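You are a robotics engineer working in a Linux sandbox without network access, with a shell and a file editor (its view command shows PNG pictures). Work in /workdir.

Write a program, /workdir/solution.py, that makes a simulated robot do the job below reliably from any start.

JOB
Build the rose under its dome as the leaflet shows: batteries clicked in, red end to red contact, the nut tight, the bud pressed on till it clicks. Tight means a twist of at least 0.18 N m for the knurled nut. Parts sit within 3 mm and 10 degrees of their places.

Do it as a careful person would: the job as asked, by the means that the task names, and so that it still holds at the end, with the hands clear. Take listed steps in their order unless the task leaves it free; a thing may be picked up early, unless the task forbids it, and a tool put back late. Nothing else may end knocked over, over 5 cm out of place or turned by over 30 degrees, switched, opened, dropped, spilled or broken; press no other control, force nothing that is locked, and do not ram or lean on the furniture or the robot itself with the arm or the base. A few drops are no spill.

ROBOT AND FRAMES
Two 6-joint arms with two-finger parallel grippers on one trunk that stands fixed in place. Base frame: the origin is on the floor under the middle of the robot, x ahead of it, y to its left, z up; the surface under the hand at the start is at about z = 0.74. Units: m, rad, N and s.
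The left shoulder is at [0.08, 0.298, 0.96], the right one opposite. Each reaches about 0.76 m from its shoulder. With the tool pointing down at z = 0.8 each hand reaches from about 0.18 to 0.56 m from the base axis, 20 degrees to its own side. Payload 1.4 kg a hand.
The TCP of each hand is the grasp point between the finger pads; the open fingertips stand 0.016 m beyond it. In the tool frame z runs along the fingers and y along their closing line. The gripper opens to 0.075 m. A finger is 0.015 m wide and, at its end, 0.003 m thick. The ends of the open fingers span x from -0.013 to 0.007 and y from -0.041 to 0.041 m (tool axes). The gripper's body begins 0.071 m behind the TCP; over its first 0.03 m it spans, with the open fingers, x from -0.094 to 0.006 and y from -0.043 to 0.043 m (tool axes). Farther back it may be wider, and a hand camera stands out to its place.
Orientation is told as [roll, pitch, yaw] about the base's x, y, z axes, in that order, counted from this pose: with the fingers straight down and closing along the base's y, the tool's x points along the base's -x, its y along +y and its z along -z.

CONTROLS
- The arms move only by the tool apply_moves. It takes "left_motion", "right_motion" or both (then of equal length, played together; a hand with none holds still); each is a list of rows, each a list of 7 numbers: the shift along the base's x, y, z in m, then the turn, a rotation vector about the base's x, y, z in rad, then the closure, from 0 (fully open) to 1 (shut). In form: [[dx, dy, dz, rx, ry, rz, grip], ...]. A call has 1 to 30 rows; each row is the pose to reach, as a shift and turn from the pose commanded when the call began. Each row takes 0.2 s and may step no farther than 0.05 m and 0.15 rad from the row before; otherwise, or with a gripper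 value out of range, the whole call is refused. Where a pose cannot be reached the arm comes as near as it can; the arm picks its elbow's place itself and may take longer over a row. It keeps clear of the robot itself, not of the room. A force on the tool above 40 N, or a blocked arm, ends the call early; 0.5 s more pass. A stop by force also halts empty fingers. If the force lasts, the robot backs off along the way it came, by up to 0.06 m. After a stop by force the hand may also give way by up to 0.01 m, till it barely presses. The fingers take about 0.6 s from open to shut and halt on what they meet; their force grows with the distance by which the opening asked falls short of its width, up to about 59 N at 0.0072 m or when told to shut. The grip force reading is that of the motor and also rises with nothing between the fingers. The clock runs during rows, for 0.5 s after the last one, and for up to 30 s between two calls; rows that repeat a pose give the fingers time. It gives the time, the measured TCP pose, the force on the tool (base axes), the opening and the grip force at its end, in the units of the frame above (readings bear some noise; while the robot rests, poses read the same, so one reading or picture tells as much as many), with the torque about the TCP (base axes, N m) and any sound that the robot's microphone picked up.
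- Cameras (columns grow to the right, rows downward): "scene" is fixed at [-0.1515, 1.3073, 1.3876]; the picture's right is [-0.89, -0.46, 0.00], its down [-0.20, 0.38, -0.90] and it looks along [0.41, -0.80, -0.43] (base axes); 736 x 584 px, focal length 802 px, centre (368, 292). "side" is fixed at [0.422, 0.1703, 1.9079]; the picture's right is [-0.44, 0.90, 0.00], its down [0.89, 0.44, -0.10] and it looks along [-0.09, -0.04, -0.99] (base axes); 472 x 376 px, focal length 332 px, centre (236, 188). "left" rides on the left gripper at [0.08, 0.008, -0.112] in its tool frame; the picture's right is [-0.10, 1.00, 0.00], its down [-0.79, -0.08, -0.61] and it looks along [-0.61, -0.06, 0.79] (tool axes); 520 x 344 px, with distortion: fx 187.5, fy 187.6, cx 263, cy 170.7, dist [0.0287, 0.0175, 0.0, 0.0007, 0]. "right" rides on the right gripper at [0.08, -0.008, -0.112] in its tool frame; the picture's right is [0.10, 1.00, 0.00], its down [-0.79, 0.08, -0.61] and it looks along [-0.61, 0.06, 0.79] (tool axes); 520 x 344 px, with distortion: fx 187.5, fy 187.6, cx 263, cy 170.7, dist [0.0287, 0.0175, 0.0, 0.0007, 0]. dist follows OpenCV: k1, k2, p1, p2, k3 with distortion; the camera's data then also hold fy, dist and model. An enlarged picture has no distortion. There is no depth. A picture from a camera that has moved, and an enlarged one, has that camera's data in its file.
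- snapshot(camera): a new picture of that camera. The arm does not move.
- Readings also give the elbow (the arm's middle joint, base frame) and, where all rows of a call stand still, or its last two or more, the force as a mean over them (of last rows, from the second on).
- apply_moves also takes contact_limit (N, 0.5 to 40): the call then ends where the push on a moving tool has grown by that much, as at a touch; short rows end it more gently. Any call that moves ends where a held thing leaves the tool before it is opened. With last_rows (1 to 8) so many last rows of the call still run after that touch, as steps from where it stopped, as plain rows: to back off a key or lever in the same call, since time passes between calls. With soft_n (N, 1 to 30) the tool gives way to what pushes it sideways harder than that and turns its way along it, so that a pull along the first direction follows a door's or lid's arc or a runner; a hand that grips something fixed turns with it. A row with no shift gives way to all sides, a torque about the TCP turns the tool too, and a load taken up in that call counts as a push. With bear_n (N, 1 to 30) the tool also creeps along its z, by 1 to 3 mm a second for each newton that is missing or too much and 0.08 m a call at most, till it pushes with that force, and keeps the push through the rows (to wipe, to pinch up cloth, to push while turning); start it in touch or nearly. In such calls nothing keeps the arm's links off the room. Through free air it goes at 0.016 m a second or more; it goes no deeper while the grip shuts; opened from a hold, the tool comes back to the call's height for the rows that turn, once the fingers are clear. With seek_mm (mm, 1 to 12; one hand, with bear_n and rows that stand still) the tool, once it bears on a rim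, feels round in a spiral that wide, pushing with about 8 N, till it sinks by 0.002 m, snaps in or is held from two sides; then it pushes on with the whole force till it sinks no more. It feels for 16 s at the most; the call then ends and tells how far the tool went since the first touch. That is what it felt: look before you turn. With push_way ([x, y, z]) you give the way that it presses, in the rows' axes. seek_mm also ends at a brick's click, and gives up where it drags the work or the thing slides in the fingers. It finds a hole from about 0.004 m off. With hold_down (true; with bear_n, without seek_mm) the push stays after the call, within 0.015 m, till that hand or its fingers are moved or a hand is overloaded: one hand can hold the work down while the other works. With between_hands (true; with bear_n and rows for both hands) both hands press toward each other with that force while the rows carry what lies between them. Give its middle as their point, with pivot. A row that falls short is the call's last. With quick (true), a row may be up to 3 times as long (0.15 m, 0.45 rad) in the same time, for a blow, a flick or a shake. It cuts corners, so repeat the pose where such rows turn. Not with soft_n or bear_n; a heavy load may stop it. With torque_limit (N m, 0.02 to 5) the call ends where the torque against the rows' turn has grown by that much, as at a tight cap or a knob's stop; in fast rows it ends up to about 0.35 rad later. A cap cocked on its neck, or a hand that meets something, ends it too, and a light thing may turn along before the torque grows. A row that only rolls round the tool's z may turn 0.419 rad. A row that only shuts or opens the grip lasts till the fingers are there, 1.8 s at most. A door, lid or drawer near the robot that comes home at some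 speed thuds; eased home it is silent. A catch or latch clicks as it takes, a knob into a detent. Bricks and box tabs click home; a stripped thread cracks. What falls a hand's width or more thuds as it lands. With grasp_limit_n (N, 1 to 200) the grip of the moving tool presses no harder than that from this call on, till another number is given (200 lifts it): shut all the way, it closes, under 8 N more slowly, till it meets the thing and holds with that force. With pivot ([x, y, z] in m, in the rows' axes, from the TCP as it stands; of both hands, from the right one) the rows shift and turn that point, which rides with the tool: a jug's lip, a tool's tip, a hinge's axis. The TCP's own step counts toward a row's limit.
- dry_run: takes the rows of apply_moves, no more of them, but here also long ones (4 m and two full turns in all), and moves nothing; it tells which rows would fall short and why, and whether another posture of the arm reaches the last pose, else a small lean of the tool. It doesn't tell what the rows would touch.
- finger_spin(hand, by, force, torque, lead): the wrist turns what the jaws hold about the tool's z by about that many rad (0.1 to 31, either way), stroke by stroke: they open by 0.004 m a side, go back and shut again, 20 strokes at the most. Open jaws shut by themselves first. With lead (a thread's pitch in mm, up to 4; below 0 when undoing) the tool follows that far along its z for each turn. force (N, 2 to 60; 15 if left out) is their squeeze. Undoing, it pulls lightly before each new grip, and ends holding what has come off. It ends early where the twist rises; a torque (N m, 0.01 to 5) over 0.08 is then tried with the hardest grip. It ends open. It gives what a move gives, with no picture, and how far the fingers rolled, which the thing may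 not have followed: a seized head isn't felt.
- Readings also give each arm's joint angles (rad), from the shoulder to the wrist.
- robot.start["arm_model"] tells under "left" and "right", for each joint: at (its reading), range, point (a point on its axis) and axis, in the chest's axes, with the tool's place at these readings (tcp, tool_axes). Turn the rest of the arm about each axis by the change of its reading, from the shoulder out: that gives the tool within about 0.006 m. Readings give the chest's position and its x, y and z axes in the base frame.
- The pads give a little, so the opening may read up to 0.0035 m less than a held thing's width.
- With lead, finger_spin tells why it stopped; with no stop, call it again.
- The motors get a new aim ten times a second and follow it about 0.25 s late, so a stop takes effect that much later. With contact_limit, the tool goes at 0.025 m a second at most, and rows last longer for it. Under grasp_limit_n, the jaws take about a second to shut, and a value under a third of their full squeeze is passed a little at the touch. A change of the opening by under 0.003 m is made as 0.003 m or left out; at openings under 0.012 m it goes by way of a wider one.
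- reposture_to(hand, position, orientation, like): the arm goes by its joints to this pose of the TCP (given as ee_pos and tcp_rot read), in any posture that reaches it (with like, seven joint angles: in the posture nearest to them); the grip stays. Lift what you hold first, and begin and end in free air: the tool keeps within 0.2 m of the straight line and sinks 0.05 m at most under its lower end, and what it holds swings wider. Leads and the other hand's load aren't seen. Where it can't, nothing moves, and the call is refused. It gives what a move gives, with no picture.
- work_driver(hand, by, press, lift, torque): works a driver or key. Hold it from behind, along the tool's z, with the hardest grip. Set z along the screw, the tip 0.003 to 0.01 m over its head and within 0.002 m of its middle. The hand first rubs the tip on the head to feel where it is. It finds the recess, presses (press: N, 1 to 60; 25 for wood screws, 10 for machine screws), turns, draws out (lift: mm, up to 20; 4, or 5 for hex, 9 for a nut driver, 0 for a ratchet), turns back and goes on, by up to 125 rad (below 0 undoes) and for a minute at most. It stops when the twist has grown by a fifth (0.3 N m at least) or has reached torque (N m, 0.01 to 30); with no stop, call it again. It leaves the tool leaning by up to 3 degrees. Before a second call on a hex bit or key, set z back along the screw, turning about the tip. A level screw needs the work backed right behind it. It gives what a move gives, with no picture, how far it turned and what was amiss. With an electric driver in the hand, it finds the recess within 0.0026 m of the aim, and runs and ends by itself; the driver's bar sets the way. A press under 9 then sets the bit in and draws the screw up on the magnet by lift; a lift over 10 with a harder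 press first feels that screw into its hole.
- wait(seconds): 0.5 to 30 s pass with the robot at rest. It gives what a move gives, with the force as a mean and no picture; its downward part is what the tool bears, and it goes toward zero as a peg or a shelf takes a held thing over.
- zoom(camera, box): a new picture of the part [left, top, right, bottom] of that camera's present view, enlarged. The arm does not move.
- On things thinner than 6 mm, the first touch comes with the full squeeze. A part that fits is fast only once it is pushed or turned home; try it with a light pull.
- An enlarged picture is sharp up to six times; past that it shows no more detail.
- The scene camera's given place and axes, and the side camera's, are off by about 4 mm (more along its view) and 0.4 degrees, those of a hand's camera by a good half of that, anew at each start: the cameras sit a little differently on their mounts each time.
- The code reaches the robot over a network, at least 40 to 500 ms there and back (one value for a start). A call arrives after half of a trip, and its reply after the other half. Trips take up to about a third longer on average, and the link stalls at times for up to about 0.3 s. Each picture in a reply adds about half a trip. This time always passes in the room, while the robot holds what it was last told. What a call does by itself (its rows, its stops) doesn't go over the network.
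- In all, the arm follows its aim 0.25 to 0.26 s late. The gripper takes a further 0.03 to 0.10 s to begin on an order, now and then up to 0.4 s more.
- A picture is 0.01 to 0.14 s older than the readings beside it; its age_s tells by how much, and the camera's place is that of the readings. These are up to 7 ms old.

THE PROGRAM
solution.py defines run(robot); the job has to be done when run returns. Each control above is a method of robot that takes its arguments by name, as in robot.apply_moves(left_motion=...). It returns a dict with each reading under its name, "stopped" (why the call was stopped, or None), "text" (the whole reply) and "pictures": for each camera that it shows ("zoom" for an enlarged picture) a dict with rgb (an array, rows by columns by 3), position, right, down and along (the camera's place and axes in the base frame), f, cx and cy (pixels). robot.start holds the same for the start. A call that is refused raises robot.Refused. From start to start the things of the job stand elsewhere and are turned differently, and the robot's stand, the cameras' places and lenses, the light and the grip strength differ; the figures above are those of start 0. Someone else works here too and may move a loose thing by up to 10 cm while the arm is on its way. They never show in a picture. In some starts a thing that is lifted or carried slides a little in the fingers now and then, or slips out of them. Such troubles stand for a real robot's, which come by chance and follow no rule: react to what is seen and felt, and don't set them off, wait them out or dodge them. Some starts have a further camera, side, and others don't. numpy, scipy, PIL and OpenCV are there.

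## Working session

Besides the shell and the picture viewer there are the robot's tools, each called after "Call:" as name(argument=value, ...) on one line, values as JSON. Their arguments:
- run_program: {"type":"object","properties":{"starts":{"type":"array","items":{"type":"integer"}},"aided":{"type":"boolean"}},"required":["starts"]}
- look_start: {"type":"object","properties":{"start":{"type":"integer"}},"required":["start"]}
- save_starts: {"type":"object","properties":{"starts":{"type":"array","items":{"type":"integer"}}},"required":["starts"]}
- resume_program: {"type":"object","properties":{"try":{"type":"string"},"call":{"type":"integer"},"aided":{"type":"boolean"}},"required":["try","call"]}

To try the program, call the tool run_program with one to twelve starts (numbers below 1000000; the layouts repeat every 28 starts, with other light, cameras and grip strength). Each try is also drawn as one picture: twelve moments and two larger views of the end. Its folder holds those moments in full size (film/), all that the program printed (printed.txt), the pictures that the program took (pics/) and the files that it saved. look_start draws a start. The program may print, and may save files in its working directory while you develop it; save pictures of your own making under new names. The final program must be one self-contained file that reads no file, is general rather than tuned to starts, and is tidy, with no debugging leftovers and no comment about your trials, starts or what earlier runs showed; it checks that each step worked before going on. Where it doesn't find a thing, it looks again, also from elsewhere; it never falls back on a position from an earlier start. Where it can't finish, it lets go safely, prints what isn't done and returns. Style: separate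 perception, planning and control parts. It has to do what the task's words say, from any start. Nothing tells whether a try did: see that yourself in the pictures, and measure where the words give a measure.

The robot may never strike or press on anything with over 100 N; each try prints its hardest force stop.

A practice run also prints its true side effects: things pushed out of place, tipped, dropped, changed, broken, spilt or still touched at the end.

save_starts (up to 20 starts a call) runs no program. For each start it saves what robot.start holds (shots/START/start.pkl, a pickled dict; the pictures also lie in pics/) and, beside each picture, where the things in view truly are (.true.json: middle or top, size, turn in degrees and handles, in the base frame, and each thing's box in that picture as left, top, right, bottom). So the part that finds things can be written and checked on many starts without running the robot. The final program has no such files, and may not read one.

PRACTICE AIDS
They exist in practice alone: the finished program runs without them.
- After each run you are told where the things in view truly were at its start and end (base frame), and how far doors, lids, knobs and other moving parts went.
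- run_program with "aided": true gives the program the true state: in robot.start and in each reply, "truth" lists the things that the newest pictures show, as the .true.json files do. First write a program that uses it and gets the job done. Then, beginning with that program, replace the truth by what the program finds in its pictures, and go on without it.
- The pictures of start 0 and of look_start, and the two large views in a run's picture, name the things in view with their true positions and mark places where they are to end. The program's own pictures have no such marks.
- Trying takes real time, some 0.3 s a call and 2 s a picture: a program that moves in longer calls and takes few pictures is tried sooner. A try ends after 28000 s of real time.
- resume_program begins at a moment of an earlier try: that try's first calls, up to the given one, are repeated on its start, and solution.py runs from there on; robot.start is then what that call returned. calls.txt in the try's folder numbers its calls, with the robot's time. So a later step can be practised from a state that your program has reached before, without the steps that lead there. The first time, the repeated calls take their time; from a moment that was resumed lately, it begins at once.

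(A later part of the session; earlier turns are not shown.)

```bash
cd /workdir; cat src/planner.py
```

```text
from functools import lru_cache
import cv2
import numpy as np
from scipy.spatial.transform import Rotation
from geometry import *
from kinematics import *
from shapes import *
from collision import *
from grasps import *
from bench import *

# ----------------------------------------------------------------------------
# Choosing hands and grasps: straight to the seat, by way of the other hand, or by way of the table.
# ----------------------------------------------------------------------------
PARKED = np.array([-0.4, -0.55, 1.6, 1.3, np.pi / 2, 0])
LIFT = 0.035
SCANT = 0.03
HANDOVER_COST, STAGING_COST = 2.5, 4.0
OTHER = {"left": "right", "right": "left"}
MEETINGS = np.array([pose(place, matrix) for place in [(0.36, 0, 0.88), (0.42, 0.1, 0.88), (0.42, -0.1, 0.88), (0.4, 0, 0.97)]
                     for matrix in Rotation.random(1200, 0).as_matrix()])

ATTITUDES = np.array([pose(matrix=matrix) for matrix in Rotation.random(120000, 1).as_matrix() if matrix[2, 2] < -0.2])


def strain(model, tools, slack=0.06):
    """How awkward each tool pose is for the arm; endless if it leaves the joints less than this slack."""
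    joints = model.solve(tools)
    room = np.minimum(joints - JOINT_LOW, JOINT_HIGH - joints)
    room[..., 2] = np.minimum(room[..., 2], joints[..., 2] - FOREARM_BEND - 0.2)
    cost = 5 * (np.clip(0.4 - room, 0, None) ** 2).sum(-1) + 0.7 * (1 + tools[..., 2, 2])
    return np.where(model.slack(joints) > slack, cost, np.inf)


def cheapest(entries):
    """The best result among (lower bound, function) entries; each function gives something with a cost, or None."""
    best = None
    for bound, settle in sorted(entries, key=lambda entry: entry[0]):
        if bound >= (best.cost - 0.03 if best else np.inf):
            break
        result = settle()
        if result and (best is None or result.cost < best.cost):
            best = result
    return best


def lowest(bounds, settle, most):
    """As cheapest, for an array of bounds and a function of their index."""
    order = np.argsort(bounds, axis=None)[:most]
    return cheapest((bounds.flat[flat], lambda flat=flat: settle(*np.unravel_index(flat, bounds.shape))) for flat in order)


class Move:
    """A hand's pose at a part, with the opening on the way in or out, and the height at which it lets go.

    If it has a shift, the hand drags the part by that.
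    """

    shift = None

    def __init__(self, hand, grasp, part, opening, cost, release=0.0):
        self.hand, self.grasp, self.part, self.opening, self.cost, self.release = hand, grasp, part, opening, cost, release

    @property
    def tool(self):
        return self.part @ self.grasp.pose

    def dearer(self, extra):
        return Move(self.hand, self.grasp, self.part, self.opening, self.cost + extra, self.release)


class Choices:
    """The costs of these grasps on a part at any of these poses; bounds are by reach alone.

    The more slack is asked of the joints, the more room is asked round the hand.
    """

    def __init__(self, model, obstacles, parts, grasps, slack):
        self.model, self.obstacles, self.parts, self.grasps, self.slack = model, obstacles, parts, grasps, slack
        self.margin = 1.2 * MM if slack > SCANT else 0.0
        self.known = {}

    def reach(self, *ways):
        return np.max([strain(self.model, tools, self.slack) for tools in ways], 0)

    def tightness(self, tools, width):
        """The cost of the least clearance at these poses."""
        balls = arm_balls(self.model, self.model.solve(np.array(tools)), width)
        room = table_room(balls).min() + 0.5 * MM
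        for posture in balls:
            if not room > self.margin:
                return np.inf
            room = min(room, self.obstacles.room(posture, 4 * MM))
        return 0.2 * (4 - room / MM) if room > self.margin else np.inf

    def best(self, index):
        if index not in self.known:
            self.known[index] = cheapest(
                (bounds.min(), lambda rank=rank, bounds=bounds: lowest(bounds, lambda turn: self.settle(index, turn, rank), 6))
                for rank, bounds in enumerate(self.bounds[index].reshape(len(self.parts), -1).T))
        return self.known[index]

    @property
    def least(self):
        return self.bounds.reshape(len(self.grasps), -1).min(1)


def tips_over_table(tools, widths):
    """Whether the fingers and the palm stay over the table, for tool poses by grasp."""
    corners = np.vstack([finger_rings(0)[[0, 2, -1]].reshape(-1, 3) * MM, [(0.093, 0.013, -0.1), (0.007, 0.02, -0.062)]])
    heights = (tools[..., 2, [0, 2]] @ corners[:, [0, 2]].T - abs(tools[..., 2, 1:2]) * (corners[:, 1] + widths[:, None, None] / 2))
    return heights.min(-1) + tools[..., 2, 3] > TABLE_HEIGHT + 0.9 * MM


class Picks(Choices):
    def __init__(self, model, obstacles, parts, grasps, slack):
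        super().__init__(model, obstacles, parts, grasps, slack)
        tools = parts @ np.array([grasp.pose for grasp in grasps])[:, None]
        self.bounds = self.reach(tools, backed(tools, STANDOFF), shifted(tools, LIFT * UP / 2))
        self.bounds += np.array([grasp.cost + 1.5 * grasp.passes for grasp in grasps])[:, None]
        self.bounds[~tips_over_table(tools, np.array([grasp.openings[-1] for grasp in grasps]))] = np.inf

    def settle(self, index, turn, _):
        grasp, moves = self.grasps[index], []
        tool = self.parts[turn] @ grasp.pose
        shut = self.tightness([tool, shifted(tool, LIFT * UP / 2)], grasp.width + 2 * MM)
        for rank, opening in enumerate(grasp.openings if shut < np.inf else ()):
            if grasp.fits(opening):
                cost = max(shut, self.tightness([backed(tool, back) for back in (0, 0.015, STANDOFF)], opening)) + 0.25 * rank
                moves.append(Move(self.model.hand, grasp, self.parts[turn], opening, self.bounds[index, turn] + cost))
                if cost <= shut + 0.25 * (rank + 1):
                    break
        return min((move for move in moves if move.cost < np.inf), key=lambda move: move.cost, default=None)


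class Places(Choices):
    """The part comes straight down from the entry height and is let go at one of the release heights, each dearer by early."""

    def __init__(self, model, obstacles, parts, grasps, slack, entry, releases, early=0.3):
        super().__init__(model, obstacles, parts, grasps, slack)
        self.entry, self.releases = entry, releases
        tools = parts @ np.array([grasp.settled for grasp in grasps])[:, None]
        top = self.reach(shifted(tools, entry * UP)) / 2
        lowered = [shifted(tools, release * UP) for release in releases]
        self.bounds = np.stack([np.maximum(top, self.reach(low, backed(low, 0.03))) + early * rank
                                for rank, low in enumerate(lowered)], -1)
        self.bounds[~tips_over_table(tools, np.array([grasp.width for grasp in grasps])) & (releases[-1] < 5 * MM)] = np.inf

    def settle(self, index, turn, rank):
        grasp, release = self.grasps[index], self.releases[rank]
        tool = shifted(self.parts[turn] @ grasp.settled, release * UP)
        way, opening = [backed(tool, back) for back in (0, 0.012, 0.03)], grasp.width + 7 * MM
        cost = self.tightness(way, opening)
        if cost > 0.1:
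            opening = grasp.width + 3 * MM
            cost = self.tightness(way, opening) + 0.1
        if cost < np.inf:
            cost = max(cost, self.tightness([shifted(tool, share * (self.entry - release) * UP) for share in (0.1, 0.4, 1)],
                                            grasp.width))
        cost += self.bounds[index, turn, rank]
        return Move(self.model.hand, grasp, self.parts[turn], opening, cost, release) if cost < np.inf else None


@lru_cache(64)
def hand_surface(width):
    return Obstacles([hand_balls(width)[:, :3]])


class Planner:
    """Plans for one part and one step, on the bench as it is now."""

    def __init__(self, models, bench, thing, step):
        self.models, self.bench, self.thing, self.kind, self.step = models, bench, thing, thing.kind, step
        self.shapes = [other.shape for other in bench.things if other is not thing]
        self.obstacles = {hand: Obstacles.of(self.shapes, arm_balls(models[OTHER[hand]], PARKED, 0.04, fine=False)[:, :3])
                          for hand in HANDS}
        self.grasps = grasps_of(self.kind)
        self.seats = bench.of(BASE)[0].pose @ step.seat @ self.kind.turns
        self.places = {hand: self.seating(hand, self.grasps, 0.1) for hand in HANDS}
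        self.handovers = {}

    def seating(self, hand, grasps, slack):
        step = self.step
        places = Places(self.models[hand], self.obstacles[hand], self.seats, grasps, slack, step.entry, step.releases,
                        1.2 if step.clicks else 0.3)
        places.bounds[[not grasp.places for grasp in grasps]] = np.inf
        return places

    def seat(self, hand, held):
        """How this hand puts the part that it holds in its seat, or None."""
        return self.seating(hand, [held], SCANT).best(0)

    def meeting(self, giver, held, taken):
        """The part's pose at which the two hands can both hold it."""
        taker = OTHER[giver]
        giving, taking = MEETINGS @ held.settled, MEETINGS @ taken.pose
        bounds = strain(self.models[giver], giving) + strain(self.models[taker], taking)
        bounds += (strain(self.models[giver], backed(giving, 0.03)) + strain(self.models[taker], backed(taking, STANDOFF))) / 9

        def settle(index):
            balls = [arm_balls(self.models[hand], self.models[hand].solve(tool), 0.02, fine=False)
                     for hand, tool in ((giver, giving[index]), (taker, backed(taking[index], STANDOFF)))]
            room = min(self.obstacles[giver].room(balls[0]), self.obstacles[taker].room(balls[1]), *map(table_room, balls),
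                       Obstacles([balls[0][:, :3]]).room(balls[1]))
            return Move(taker, taken, MEETINGS[index], taken.openings[0], bounds[index] / 2) if room > 0.02 else None

        return lowest(bounds, settle, 25)

    def taking(self, giver, held, bounds, sequel, most):
        """The best grasp by which the other hand takes the part over; the sequel gives what it then does."""

        def settle(index):
            taken = self.grasps[index]
            between_hands = inverse(held.settled) @ taken.pose
            coming = moved(np.array([backed(between_hands, back) for back in (0, 0.02)]), hand_balls(round(taken.openings[0], 3)))
            room = hand_surface(round(held.width + 4 * MM, 3)).room(coming, 0.02).min()
            after = room > 6 * MM and taken.fits(taken.openings[0]) and sequel(index)
            meeting = after and self.meeting(giver, held, taken)
            return meeting and meeting.dearer(after.cost + taken.cost + 30 * (0.02 - room))

        return lowest(bounds + [grasp.cost + 0.4 for grasp in self.grasps], settle, most)

    def handover(self, giver, held):
        """How the other hand takes the part over so that it can seat it, or None."""
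        places, key = self.places[OTHER[giver]], (giver, held.settled.tobytes())
        if key not in self.handovers:
            bounds = np.where([grasp.passes or held.passes for grasp in self.grasps], places.least, np.inf)
            self.handovers[key] = self.taking(giver, held, bounds, places.best, 60)
        return self.handovers[key]

    def turn_over(self, giver, held):
        """As handover, by any grasp, or by one from which the part can be handed back for seating."""
        places = self.places[OTHER[giver]]
        return (self.taking(giver, held, places.least, places.best, 600)
                or self.taking(giver, held, np.where([grasp.passes for grasp in self.grasps], 4.0, np.inf),
                               lambda index: self.handover(OTHER[giver], self.grasps[index]), 20))

    def onward(self, hand):
        """For each grasp, a lower bound of what it costs to seat the part straight away, and by the other hand."""
        passing = self.places[OTHER[hand]].least[[grasp.passes for grasp in self.grasps]].min(initial=np.inf)
        return self.places[hand].least, np.array([np.inf if grasp.passes else HANDOVER_COST + 1 + passing
                                                  for grasp in self.grasps])

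    def picks(self, hand, parts, grasps):
        """The choices of picking the part up; those like one that has failed are dearer."""
        picks = Picks(self.models[hand], self.obstacles[hand], parts, grasps, 0.05)
        for failed in self.thing.failures:
            tools = parts @ np.array([grasp.pose for grasp in grasps])[:, None]
            picks.bounds += 0.8 * ((np.linalg.norm(tools[..., :3, 3] - failed[:3, 3], axis=-1) < 0.01)
                                   & ((tools[..., :3, :3] * failed[:3, :3]).sum((-1, -2)) > 2.85))
        return picks

    def pick(self, part, staging=True):
        """The best way to pick the part up from this pose, with all that follows counted in, or None."""
        entries = []
        for hand in HANDS:
            picks = self.picks(hand, part @ self.kind.turns, self.grasps)
            direct, passed = self.onward(hand)
            ways = [(direct, lambda index, hand=hand: self.places[hand].best(index), 0),
                    (passed, lambda index, hand=hand: self.handover(hand, self.grasps[index]), HANDOVER_COST)]
            if staging:
                ways.append((self.put_down_bounds(hand) + STAGING_COST + 2 * HANDOVER_COST * (self.kind is PETAL),
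                             None, STAGING_COST))
            for bounds, sequel, extra in ways:
                def settle(index, picks=picks, sequel=sequel, extra=extra, bounds=bounds):
                    move = picks.best(index)
                    if move and not sequel:
                        return move.dearer(bounds[index])
                    after = move and sequel(index)
                    return after and move.dearer(after.cost + extra)

                totals = picks.least + bounds
                entries += [(totals[index], lambda index=index, settle=settle: settle(index))
                            for index in np.argsort(totals)[:120] if totals[index] < np.inf]
        return cheapest(entries)

    def attitudes(self, hand, part, most):
        """Some orientations in which the fingertips get to the part's near side, with the palm over the table."""
        model, middle = self.models[hand], apply(part, self.kind.mesh.middle)
        tools = pose(middle + 0.016 * unit((model.chain.foot - middle) * (1, 1, 0)) + 3 * MM * UP) @ ATTITUDES @ pose(-TIP)
        tools = tools[strain(model, tools, 0.05) < np.inf]
        return tools[apply(tools, PALM.points)[..., 2].min(-1) > TABLE_HEIGHT + 2 * MM][:most, :3, :3]

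    def snatch(self, part):
        """The best makeshift way to pick the part up from this pose, or None."""
        moves = []
        for hand in HANDS:
            grasps = snatches(self.kind, part, self.attitudes(hand, part, 700))
            if grasps:
                picks = self.picks(hand, part[None], grasps)
                moves.append(lowest(picks.least, picks.best, 400))
        return min(filter(None, moves), key=lambda move: move.cost, default=None)

    def slides(self, part):
        """The shifts by which the part can slide over the table, those to roomy and near places first."""
        points, found = moved(part, padded(self.kind.mesh, 3 * MM, 0))[:, None], []
        middle, obstacles = apply(part, self.kind.mesh.middle), self.obstacles[HANDS[0]]
        for angle in np.arange(16) * np.pi / 8:
            allowed = (obstacles.room(points, 2 * MM) < 2 * MM).sum() + 1
            for step in range(1, 13):
                shift = 5 * MM * step * np.array([np.cos(angle), np.sin(angle), 0])
                rooms = obstacles.room(points + np.r_[shift, 0], 0.03)
                if (rooms < 2 * MM).sum() > allowed or cv2.pointPolygonTest(self.bench.corners, (middle + shift)[:2], True) < 0.04:
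                    break
                stretch = min(np.linalg.norm((middle + shift - model.chain.foot)[:2]) for model in self.models.values())
                found += [(max(stretch, 0.5) - 1.5 * rooms.min() + 0.3 * np.linalg.norm(shift), shift)] * (step % 4 == 0)
        return [shift for _, shift in sorted(found, key=lambda entry: entry[0])]

    def hold_down(self, part, holds, shift):
        """The best of each hand's holds for dragging the part by this shift, or None."""
        moves, parts = [], np.array([shifted(part, share * shift) for share in (0, 0.3, 0.6, 1)])
        for hand in filter(holds.get, HANDS):
            ways = self.picks(hand, parts, holds[hand])

            def settle(index):
                tools = parts @ ways.grasps[index].pose
                move = Move(hand, ways.grasps[index], part, 0.0, ways.bounds[index].max())
                move.cost, move.shift = move.cost + ways.tightness([*tools, backed(tools[0], STANDOFF)], 0.0), shift
                return move if move.cost < np.inf else None

            moves.append(lowest(ways.bounds.max(1), settle, 40))
        return min(filter(None, moves), key=lambda move: move.cost, default=None)

    def drag(self, part):
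        """How a hand drags a flat part over the table to where it can be picked up, or None."""
        if self.kind not in (PETAL, LEAF) or apply(part, self.kind.mesh.points)[:, 2].min() > TABLE_HEIGHT + 3 * MM:
            return None
        holds = {hand: holds_down(self.kind, part, self.attitudes(hand, part, 1000)) for hand in HANDS}
        moves = (self.hold_down(part, holds, shift) for shift in self.slides(part)[:30])
        return next((move for move in filter(None, moves)
                     if self.pick(shifted(part, move.shift)) or self.snatch(shifted(part, move.shift))), None)

    def confirm(self, move, part):
        """The same grasp on the part at this pose, if it can still be had, or None."""
        picks = Picks(self.models[move.hand], self.obstacles[move.hand], part[None], [move.grasp], SCANT)
        picks.bounds[:] = picks.reach(part[None] @ move.grasp.pose)
        return picks.best(0)

    def poke(self):
        """How a hand presses the part home with its fingertips, or None."""
        spots, grasps = pose(self.thing.top) @ COVER.turns, pokes(self.kind)
        ways = [Places(self.models[hand], self.obstacles[hand], spots, grasps, 0.06, LIFT, np.array([-2 * MM])) for hand in HANDS]
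        return cheapest((way.least[index], lambda way=way, index=index: way.best(index)) for way in ways for index in range(len(grasps)))

    def rest_poses(self, spots):
        rests = [shifted(rest, -apply(rest, self.kind.mesh.middle) * (1, 1, 0)) for rest in self.kind.rests]
        return np.array([pose(spot) @ at(yaw=yaw) @ rest for spot in spots for rest in rests
                         for yaw in (range(0, 360, 20) if abs(rest[2, 2]) < 0.99 else range(0, 90, 30))]).reshape(-1, 4, 4)

    def put_down_bounds(self, hand):
        """For each grasp, how well the hand could set the part down at rest before itself."""
        parts = self.rest_poses([(0.42, 0.05 * self.models[hand].chain.side, TABLE_HEIGHT)])
        parts = (parts[:, None] @ self.kind.turns[::max(1, len(self.kind.turns) // 12)]).reshape(-1, 4, 4)
        least = Places(self.models[hand], None, parts, self.grasps, 0.05, LIFT, np.array([2 * MM])).least
        return np.minimum(least, 3)

    def free_spots(self, count=10):
        """Bare places on the table, as wide apart and as roomy as may be."""
        spots = np.stack(np.meshgrid(np.arange(0.24, 0.6, 0.015), np.arange(-0.35, 0.35, 0.015), [TABLE_HEIGHT]), -1).reshape(-1, 3)
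        ground = np.vstack([surface(*shape)[::3] for shape in self.shapes]) * (1, 1, 0)
        room = cKDTree(ground).query(spots * (1, 1, 0))[0]
        room = np.minimum(room, [cv2.pointPolygonTest(self.bench.corners, spot[:2], True) - 0.01 for spot in spots])
        worth = np.minimum(room - self.kind.footprint, 0.04)
        worth = np.where(worth > 5 * MM, worth + 0.06 - 0.1 * np.linalg.norm(spots[:, :2] - (0.4, 0), axis=1), 0)
        chosen = []
        while len(chosen) < count and worth.max() > 0:
            chosen.append(spots[worth.argmax()])
            worth[np.linalg.norm(spots - chosen[-1], axis=1) < 0.06] = 0
        return chosen

    def downs(self, hand, held, parts):
        """The ways to set the held part down in these poses."""
        laid = (parts[:, None] @ self.kind.turns).reshape(-1, 4, 4)
        return Places(self.models[hand], self.obstacles[hand], laid, [held], SCANT, LIFT, np.array([2 * MM]))

    def put_away(self, hand, held, part):
        """How this hand gets rid of the part on a bare spot: at rest if it can, else as it is held; or None."""
        spots = self.free_spots()
        hanging = pose(matrix=part[:3, :3]) @ pose(-self.kind.mesh.middle)
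        hanging[2, 3] -= apply(hanging, self.kind.mesh.points)[:, 2].min()
        as_held = np.array([pose(spot + rise * MM * UP) @ at(yaw=yaw) @ hanging
                            for rise in (0, 6, 15) for spot in spots for yaw in range(0, 360, 30)])
        for parts in (self.rest_poses(spots), *np.split(as_held, 3)) if spots else ():
            downs = self.downs(hand, held, parts)
            move = lowest(downs.bounds[0, :, 0], lambda index: downs.settle(0, index, 0), 40)
            if move:
                return move
        return None

    def stage(self, hand, held):
        """How this hand sets the part down so that it can be seated from there, or None."""
        parts, turns = self.rest_poses(self.free_spots()), self.kind.turns
        if not len(parts):
            return None
        downs = self.downs(hand, held, parts)
        laid = downs.parts
        down_bounds = downs.bounds.reshape(len(parts), len(turns))
        onward = np.full(len(parts), np.inf)
        for taker in HANDS:
            costs = np.minimum(*self.onward(taker)) + [grasp.cost for grasp in self.grasps]
            chosen = [index for index in np.argsort(costs)[:4000 // len(turns) ** 2 + 12] if costs[index] < np.inf]
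            if chosen:
                picks = Picks(self.models[taker], None, laid, [self.grasps[index] for index in chosen], 0.15)
                costs = costs[chosen] - [self.grasps[index].cost for index in chosen]
                onward = np.minimum(onward, (picks.bounds + costs[:, None]).min(0).reshape(len(parts), -1).min(1))

        def settle(index):
            down = lowest(down_bounds[index], lambda turn: downs.settle(0, index * len(turns) + turn, 0), 5)
            after = down and self.pick(parts[index], staging=False)
            return after and down.dearer(after.cost)

        return lowest(down_bounds.min(1) + onward + 0.5, settle, 12)


def hardest_first(models, bench, steps):
    """Steps whose order is free, in the order that leaves the hands most room."""
    base, order = bench.of(BASE)[0], []

    def cost(step, before):
        trial = Bench()
        trial.things = [thing for thing in bench.things if thing.kind is not step.kind or thing.holder]
        trial.things += [Thing(other.kind, base.pose @ other.seat) for other in before if other is not step]
        places = Planner(models, trial, Thing(step.kind, np.eye(4)), step).places.values()
        return min((move.cost for way in places if (move := lowest(way.least, way.best, 60))), default=np.inf)

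    while len(steps) > 1:
        order.insert(0, min(steps, key=lambda step: cost(step, steps)))
        steps = [step for step in steps if step is not order[0]]
    return steps + order
```

```bash
cd /workdir; cat src/skills.py src/sight.py src/leaflet.py
```

```text
import itertools
import numpy as np
from geometry import *
from kinematics import *
from shapes import *
from control import *
from collision import *
from grasps import *
from planner import *
from sight import *
from leaflet import *

# ----------------------------------------------------------------------------
# Picking up, handing over and setting down.
# ----------------------------------------------------------------------------
GRIP_FORCES = {LARGE_RING: 20, SMALL_RING: 20, PETAL: 40}
WEIGHTS = {DOME: 1.8}
DRAG_FORCE = 3
EMPTY = 0.4 * MM
LOOKOUTS = np.array(list(itertools.product((0.22, 0.36, 0.5), (-0.1, 0.08, 0.26, 0.44, 0.6), (0.98, 1.1))))


class Missing(Trouble):
    """A thing is not where it was thought to be."""

    def __init__(self, thing):
        super().__init__(f"the {thing.kind.name} is not where it was")
        self.thing = thing


class Hands:
    """What the two hands do with one part at a time."""

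    def __init__(self, rig, sight, bench):
        self.rig, self.sight, self.bench, self.arms = rig, sight, bench, rig.arms
        self.grasp = None

    def load(self, hand):
        return next((thing for thing in self.bench.things if thing.holder is self.arms[hand]), None)

    def body(self, hand, joints=None, first=0):
        arm, load = self.arms[hand], self.load(hand)
        return arm_balls(arm.model, arm.joints if joints is None else joints, arm.width,
                         load and load_balls(load.kind, load.local), fine=False, first=first)

    def router(self, hand, opening=0.0):
        arm, load = self.arms[hand], self.load(hand)
        obstacles = Obstacles.of([thing.shape for thing in self.bench.things if thing is not load],
                                 self.body(OTHER[hand])[:, :3])
        return Router(arm.model, obstacles, max(arm.width, opening), load and load_balls(load.kind, load.local))

    def travel(self, hand, joints, opening=None):
        """Moves a hand to a posture, clear of everything; tells whether there was a way."""
        arm, load = self.arms[hand], self.load(hand)
        if abs(joints - arm.joints).max() < 0.06 and opening is None:
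            return True
        router = self.router(hand, opening or 0.0)
        if router.width > arm.width + 4 * MM and router.room(arm.joints) < 4 * MM:
            for higher in router.raised(arm.joints, 0.05):
                self.travel(hand, higher)
        path = router.route(arm.joints, joints)
        if path:
            self.rig.follow({hand: path}, 0.6 if load and load.kind is DOME else 1.0, opening)
            self.rig.regain(hand)
        return bool(path)

    def rise(self, hand, height=None):
        """Lifts a hand straight up: so far, or else until it is higher than anything on the bench."""
        arm = self.arms[hand]
        height = height or TABLE_HEIGHT + 0.22 - arm.pose[2, 3]
        router = self.router(hand)
        router.ends = [(arm.joints, router.room(arm.joints))]
        for higher in router.raised(arm.joints, height) if height > 0.01 else ():
            if router.clear(arm.joints, higher):
                self.rig.follow({hand: [higher]}, 0.7)

    def park(self, hand):
        """Takes a hand out of the way; the other one goes first if it has to."""
        if not (self.travel(hand, PARKED) or self.travel(OTHER[hand], PARKED) and self.travel(hand, PARKED)):
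            raise Trouble(f"no clear way for the {hand} arm")

    def reach(self, hand, tool, opening=None):
        """Brings a hand to a pose; the other one makes way if it is empty."""
        joints, other = self.arms[hand].model.solve(tool), OTHER[hand]
        if self.arms[hand].model.slack(joints) < -0.01:
            raise Trouble(f"the {hand} arm cannot reach there")
        crowded = not self.load(other) and Obstacles([self.body(other)[:, :3]]).room(self.body(hand, joints), 0.09) < 0.08
        if crowded or not self.travel(hand, joints, opening):
            if not self.load(other):
                self.park(other)
            if not self.travel(hand, joints, opening):
                raise Trouble(f"no clear way for the {hand} arm")

    def post(self, hand, marks, eyes, better_than=0.0):
        """Takes a hand's camera to where it adds most to the views of these marks from these places, if there is such a place."""
        arm = self.arms[hand]
        spots = LOOKOUTS * (1, arm.chain.side, 1)
        tools = np.array([pose(spot, frame(way, np.cross(UP, way))) @ turn(UP, roll)
                          for spot, way in zip(spots, marks.mean(0) - spots) for roll in (-0.9, 0, 0.9)])
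        postures = arm.model.solve(tools[strain(arm.model, tools, 0.12) < np.inf])
        router, other = self.router(hand), Obstacles([self.body(OTHER[hand])[:, :3]])
        merits = np.array([self.sight.worth_from(hand, joints, marks, eyes) - 0.12 * abs(joints - arm.joints) @ Router.WEIGHTS
                           for joints in postures])
        return any(other.room(self.body(hand, joints), 0.07) > 0.06 and router.room(joints) > Router.MARGIN - MM
                   and self.travel(hand, joints) for joints in postures[np.argsort(-merits)[:sum(merits > better_than)]])

    def watch(self, main, marks, wanted=0.45):
        """Posts the other hand's camera where it sees these marks from a second side, if no camera does."""
        best = self.sight.witnesses(main, marks)[0][1]
        if best < wanted:
            self.post(OTHER[main], marks, [self.sight.eye(main)], best)

    def held(self, thing):
        """The grasp by which a part is now held."""
        width = np.clip(self.grasp.width, thing.holder.width, thing.holder.width + 3.5 * MM)
        return Grasp(thing.kind, inverse(thing.local), width, places=self.grasp.places, passes=self.grasp.passes)

    def take(self, hand, thing, grasp):
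        """Shuts the fingers on a part; tells whether they found it."""
        arm = self.arms[hand]
        self.rig.shut(hand, GRIP_FORCES.get(thing.kind, 200) / (2 if thing.kind is PETAL and grasp.width > 0.02 else 1))
        note("shut", arm.width, self.rig.reply[hand + "_grip_force"])  # dev
        return arm.width > EMPTY and abs(arm.width - grasp.width) < (5 if grasp.places else 15) * MM

    def check_hold(self, thing):
        """Finds how the part sits in the fingers; tells whether it was seen there."""
        arm, points = thing.holder, box(thing.middle, thing.kind.mesh.radius + 5 * MM)
        if arm.width < EMPTY:
            thing.put_on(None, thing.pose)
            arm.weight = 0.0
            raise Missing(thing)
        for others in (1, 3):
            views = self.sight.pictures(arm.hand, marks_on(thing), points, others)
            look = self.sight.locate(views, thing, {thing: loose(thing.kind, 2 * MM)}, swung(thing))
            note("hold", look, thing)  # dev
            if look.agreement(thing) > POSSIBLE:
                return bool(look.adopt())
            self.watch(arm.hand, marks_on(thing), 1.0)
        return False

    def close_in(self, hand, goal):
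        """Brings the open fingers round a part; if they end up aside, they go back and come again."""
        arm, start, aim = self.arms[hand], self.arms[hand].pose, goal
        for tolerance in (2.2 * MM, 2.6 * MM, 3.2 * MM):
            self.rig.glide(hand, backed(aim, 0.02), aim)
            miss = apply(goal, FINGERTIP * UP) - apply(arm.pose, FINGERTIP * UP)
            note("at grasp", -miss, "elbow %.2f" % arm.joints[2])  # dev
            if np.linalg.norm(miss) < tolerance:
                return
            self.rig.glide(hand, backed(aim, 0.02))
            if np.linalg.norm(miss) > 7 * MM:
                break
            aim = shifted(aim, 0.5 * miss)
        self.rig.glide(hand, start)
        raise Trouble(f"something is in the way of the {hand} hand")

    def spot(self, hand, thing):
        """Finds a part that lies before this hand; gives the look."""
        views = self.sight.pictures(hand, marks_on(thing), box(thing.middle, thing.kind.mesh.radius + 8 * MM))
        look = self.sight.locate(views, thing, {thing: loose(thing.kind, 2 * MM, 5 * DEG)})
        note("before pick", look, thing)  # dev
        if look.agreement(thing) < POSSIBLE:
            raise Missing(thing)
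        return look.adopt()

    def approach(self, thing, move):
        self.reach(move.hand, backed(move.tool, STANDOFF), move.opening)
        return self.spot(move.hand, thing)

    def pick(self, thing, move, look, height=LIFT):
        hand, arm = move.hand, self.arms[move.hand]
        if abs(arm.width - move.opening) > 2 * MM:
            self.rig.open_to(hand, move.opening)
        goal = look.correction(arm) @ move.tool
        self.close_in(hand, goal)
        miss = difference(arm.pose, goal)[:3] @ goal[:3, :3] * (1, 0, 1)
        if not self.take(hand, thing, move.grasp):
            self.let_go(hand, thing, move.opening)
            raise Trouble(f"the fingers missed the {thing.kind.name}")
        self.grasp, arm.weight, thing.failures = move.grasp, WEIGHTS.get(thing.kind, 0.0), ()
        thing.put_on(arm, arm.pose @ pose(-miss) @ inverse(move.grasp.settled) @ inverse(move.part) @ thing.pose)
        self.rig.glide(hand, *self.lifts(arm, height))
        self.check_hold(thing)

    def drag(self, thing, move, look, shift):
        arm = self.arms[move.hand]
        goal = look.correction(arm) @ move.tool
        self.rig.glide(arm.hand, shifted(backed(goal, 0.01), 6 * MM * UP), goal)
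        note("on it", difference(arm.pose, goal))  # dev
        self.rig.wipe(arm.hand, shifted(goal, shift), DRAG_FORCE)
        note("dragged", difference(arm.pose, shifted(goal, shift)))  # dev
        thing.pose, thing.failures = shifted(thing.pose, shift), ()
        self.rig.glide(arm.hand, shifted(arm.pose, 0.012 * UP), shifted(backed(arm.pose, 0.03), 0.02 * UP))
        self.spot(arm.hand, thing)

    def lifts(self, arm, height):
        """The poses by which a part is lifted clear; it is drawn in if the arm is at full stretch."""
        first = arm.eased(shifted(arm.pose, (height - LIFT / 2) * UP))
        inward = unit((arm.chain.foot - first[:3, 3]) * (1, 1, 0))
        tops = np.array([shifted(first, LIFT / 2 * (UP + inward * share)) for share in (0, 0.5, 1, 2)])
        return [first, *tops[arm.model.slack(arm.model.solve(tops)) > 0.02][:1]]

    def let_go(self, hand, thing, opening):
        """Opens the fingers and draws them back until they are clear of the part."""
        arm = self.arms[hand]
        self.rig.unload(hand)
        self.rig.open_to(hand, opening)
        part, back = Obstacles([surface(*thing.shape)]), backed(arm.pose, 0.02)
        for distance in (0.03, 0.045, 0.06, 0.08):
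            if arm.model.slack(arm.model.solve(backed(arm.pose, distance))) > 0:
                back = backed(arm.pose, distance)
                if part.room(moved(back, hand_balls(0.0, False))) > 8 * MM:
                    break
        self.rig.glide(hand, back, speed=0.4)

    def hand_over(self, thing, move):
        giver, taker = thing.holder, self.arms[move.hand]
        self.reach(giver.hand, move.part @ inverse(thing.local))
        self.reach(taker.hand, backed(thing.pose @ move.grasp.pose, STANDOFF), move.opening)
        points = box(thing.middle, thing.kind.mesh.radius + 8 * MM)
        look = self.sight.locate(self.sight.pictures(taker.hand, marks_on(thing), points, 2), thing,
                                 {thing: loose(thing.kind, 1.5 * MM, 4 * DEG)})
        note("before handover", look, thing)  # dev
        if look.agreement(thing) < POSSIBLE:
            raise Trouble(f"the {thing.kind.name} is not seen in the fingers")
        look.adopt()
        self.close_in(taker.hand, look.correction(taker) @ inverse(look.correction(giver)) @ thing.pose @ move.grasp.pose)
        if not self.take(taker.hand, thing, move.grasp):
            self.let_go(taker.hand, thing, move.opening)
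            raise Trouble(f"the {taker.hand} hand missed the {thing.kind.name}")
        opening, self.grasp = self.grasp.width + 12 * MM, move.grasp
        thing.put_on(taker, taker.pose @ inverse(move.grasp.settled))
        self.let_go(giver.hand, thing, opening)
        self.check_hold(thing)

    def set_down(self, thing, move):
        arm = thing.holder
        goal = move.part @ inverse(thing.local)
        self.reach(arm.hand, shifted(goal, LIFT * UP))
        self.rig.glide(arm.hand, shifted(goal, -1.5 * MM * UP))
        thing.put_on(None, move.part)
        self.let_go(arm.hand, thing, move.opening)
import copy
import itertools
import numpy as np
from geometry import *
from kinematics import *
from shapes import *
from robotshape import *
from fitting import *
from spotting import *
from bench import *
from control import *
from cameras import *

# ----------------------------------------------------------------------------
# Close looks: parts, what they go into and the hands, all fitted to the same pictures.
# ----------------------------------------------------------------------------
WIDE = (5 * MM, 2.5 * MM, 1.3 * MM, 0.8 * MM)
CERTAIN, LIKELY, POSSIBLE = 0.68, 0.52, 0.42
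STANDING = spread([2 * MM, 2 * MM, 0.3 * MM], [3e-3, 3e-3, 2 * DEG])
SEATED = spread([0.25 * MM, 0.25 * MM, 0.4 * MM], [1.2 * DEG, 1.2 * DEG, 2.5 * DEG])


def loose(kind, shift=4 * MM, angle=8 * DEG):
    return free_link(kind, np.eye(4), shift, angle).covariance


def built_doubts(thing):
    """The doubts about a built-in part and all that carries it."""
    return {thing: STANDING} if thing.holder is None else {**built_doubts(thing.holder), thing: SEATED}


def neighbour_doubts(bench, holder, spot):
    """The doubts about what carries a part, and about the other parts that it carries near this spot."""
    return {**built_doubts(holder), **{thing: SEATED for thing in bench.things
                                       if thing.holder is holder and np.linalg.norm(thing.middle - spot) < 0.035}}


def marks_on(thing, below=np.inf):
    """A few points spread over a thing, up to this height over its lowest."""
    points = apply(thing.pose, thing.kind.mesh.scatter(4 * MM)[0])
    points = points[points[:, 2] < points[:, 2].min() + below]
    return points[::len(points) // 30 + 1]


def swung(thing):
    """Poses in the hand to which a part may have swung between the fingertips."""
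    tips = pose((FINGERTIP - 4 * MM) * UP)
    return [tips @ at(pitch=angle) @ inverse(tips) @ thing.local for angle in ((4, -4, 9, -9) if thing.kind is DOME else (12, -12))]


def box(centre, radius):
    return centre + radius * np.vstack([np.eye(3), -np.eye(3)])


class Look:
    """The outcome of a fit; nothing changes until it is adopted."""

    def __init__(self, fit, links, tools):
        self.fit, self.links, self.tools = fit, links, tools

    def agreement(self, thing):
        share, count = self.fit.agreement(self.links[thing])
        return share * min(1, count / 25)

    def adopt(self):
        for thing, link in self.links.items():
            thing.local = link.pose
        return self

    def correction(self, arm):
        """What turns a pose among the things into the pose that this arm has to be sent to."""
        stance = next(stance for stance in self.tools if stance.model is arm.model)
        return stance.tool @ inverse(self.tools[stance].pose)


class Sight:
    def __init__(self, rig, cameras, bench):
        self.rig, self.cameras, self.bench = rig, cameras, bench

    def eye(self, camera):
        return self.cameras.lens(camera).pose[:3, 3]

    def worth(self, lens, marks, eyes, stances):
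        """How much a camera adds to the views of these marks that were had from these other places."""
        middle = marks.mean(0)
        way = lens.pose[:3, 3] - middle
        clear = lens.inside(lens.project(marks), 8) & (way @ lens.pose[:3, 2] < 0)
        if not clear.any():
            return 0.0
        others = [thing.shape for thing in self.bench.things if np.linalg.norm(thing.middle - middle) > 0.03]
        clear &= ~meets(lens, marks, others + robot_shapes(stances), 5 * MM)[0]
        crossing = min((np.linalg.norm(np.cross(unit(way), unit(eye - middle))) for eye in eyes), default=1)
        return min(1, lens.focal * SHARPEST_ZOOM * MM / np.linalg.norm(way) / 2.5) * clear.mean() * crossing

    def witnesses(self, main, marks):
        """The other cameras with their worth, the best first."""
        worths = {camera: self.worth(self.cameras.lens(camera), marks, [self.eye(main)], self.rig.stances())
                  for camera in self.cameras.lenses if camera != main}
        return sorted(worths.items(), key=lambda entry: -entry[1])

    def worth_from(self, hand, joints, marks, eyes):
        """The worth that this hand's camera would have at another posture."""
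        model = self.rig.arms[hand].model
        stances = {**self.rig.stances(), hand: Stance(model, joints - model.values[model.ZERO], np.zeros(6), 0.02)}
        lens = copy.copy(self.cameras.lens(hand))
        lens.links = [Link(model.forward(joints) @ model.camera_in_tool)]
        return self.worth(lens, marks, eyes, stances)

    def pictures(self, main, marks, points, more=1):
        """Enlarged pictures that hold these points, from the main camera and those that add most on the marks."""
        cameras = [main] + [camera for camera, worth in self.witnesses(main, marks)[:more] if worth > 0.12]
        views = [self.cameras.enlarge(camera, points) for camera in cameras]
        return [view for view in views if view]

    def examine(self, views, doubts, reaches=WIDE, guesses=None):
        """Fits these things, each within its doubt of where it is on its holder, or of a guess at that."""
        tools = self.cameras.calibration.place(views)
        links = {thing: Link((guesses or {}).get(thing, thing.local), doubt) for thing, doubt in doubts.items()}

        def chain(holder, view):
            if holder is None:
                return []
            if not isinstance(holder, Thing):
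                return [tools[view.stances[holder.hand]]]
            return chain(holder.holder, view) + [links.get(holder) or Link(holder.local)]

        middle = np.mean([thing.middle for thing in doubts], 0)
        sightings = [(view, thing.kind.mesh, chain(thing, view)) for view in views for thing in doubts]
        sightings += [(view, fingers_shape(stance.width), [tools[stance]]) for view in views for stance in view.stances.values()
                      if np.linalg.norm(stance.tool[:3, 3] - middle) < 0.25]
        scenery = {view: self.bench.scenery(middle, *doubts) + robot_shapes(view.stances, False) for view in views}
        return Look(Fit(sightings, scenery.get).solve(reaches), links, tools)

    def locate(self, views, thing, doubts, guesses=()):
        """As examine; if the thing is not surely where it is expected, these guesses and the poses near it are tried."""

        def trials():
            yield from guesses
            holder = thing.pose @ inverse(thing.local)
            for found in itertools.islice(nearby_poses(thing.kind, thing.pose, views, self.bench.scenery(thing.middle, thing)), 5):
                yield inverse(holder) @ found

        best = self.examine(views, doubts)
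        merit = best.agreement(thing) + 0.04
        for guess in trials() if merit < CERTAIN + 0.04 else ():
            look = self.examine(views, {**doubts, thing: loose(thing.kind)}, WIDE, {thing: guess})
            if look.agreement(thing) > merit:
                best, merit = look, look.agreement(thing)
                if merit > CERTAIN + 0.08:
                    break
        return best
import numpy as np
from geometry import *
from shapes import *

# ----------------------------------------------------------------------------
# The steps of the leaflet.
# ----------------------------------------------------------------------------


class Step:
    """A part's seat in the base's frame and the kind of part that takes it. Lengths are given in millimetres.

    Heights count from the seat: at the mouth the part first meets what takes it, below inside it is surely in,
    and at each of the releases it may be let go. It finds its way in from as far aside as the play,
    and may at first stay as much higher as the leeway.
    It comes straight down from the entry; at the sighting height, what takes it can be seen past it.
    A part that clicks is pushed home in the grip if it can be, and else let go and pressed.
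    """

    def __init__(self, name, kind, seat, target, mouth, inside, play, releases=(0,)):
        self.name, self.kind, self.seat, self.target = name, kind, seat, target
        self.mouth, self.inside, self.play, self.releases = mouth * MM, inside * MM, play * MM, np.array(releases) * MM
        self.entry = max(self.mouth + 20 * MM, 50 * MM - seat[2, 3])
        self.sighting = self.mouth + (19 if kind in (SMALL_RING, BUD) else 6) * MM
        self.leeway = {NUT: 5, BATTERY: 6, BUD: 2}.get(kind, 0) * MM
        self.tolerance = (2.3 if kind is DOME else 3.5) * MM
        self.clicks = kind in (BATTERY, BUD)


STEM_TOP = 142


def on_stem(name, kind, height, yaw=0):
    mouth = STEM_TOP - height
    return Step(name, kind, at(z=height, yaw=yaw), STEM, mouth, mouth - 10, 1.4, np.linspace(0, mouth - 20, 4))


STEPS = [
    Step("front battery", BATTERY, at(0, -BATTERY_SIDE, BATTERY_HEIGHT, pitch=90), BASE, 12, 8, 1.5, (0, 6)),
    Step("back battery", BATTERY, at(0, BATTERY_SIDE, BATTERY_HEIGHT, pitch=90), BASE, 12, 8, 1.5, (0, 6)),
    Step("cover", COVER, at(z=30), BASE, 24, 20, 1.4, (0, 8)),
    Step("nut", NUT, at(z=44.6), BASE, 9.4, 7.4, 1.2),
    Step("stem", STEM, at(z=30), BASE, 24, 20, 0.8),
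    on_stem("front leaf", LEAF, 54, -90),
    on_stem("left leaf", LEAF, 68, 180),
    on_stem("right leaf", LEAF, 82),
    on_stem("calyx", CALYX, 96),
    *[Step(f"{side} petal", PETAL, at(yaw=90 * quarter) @ at(PETAL_CIRCLE, 0, 115), CALYX, 12, 8, 1.0)
      for quarter, side in enumerate(("right", "back", "left", "front"))],
    Step("large ring", LARGE_RING, at(z=115), STEM, 27, 21, 2.5, (8, 13)),
    Step("small ring", SMALL_RING, at(z=125), STEM, 17, 13, 2.5, (9, 11)),
    Step("bud", BUD, at(z=137), STEM, 5, 3, 1.5, (0, 2)),
    Step("dome", DOME, at(z=30), BASE, 6, 4, 3),
]
STEPS[-1].entry = 157 * MM
IN_ANY_ORDER = (BATTERY, PETAL)
```

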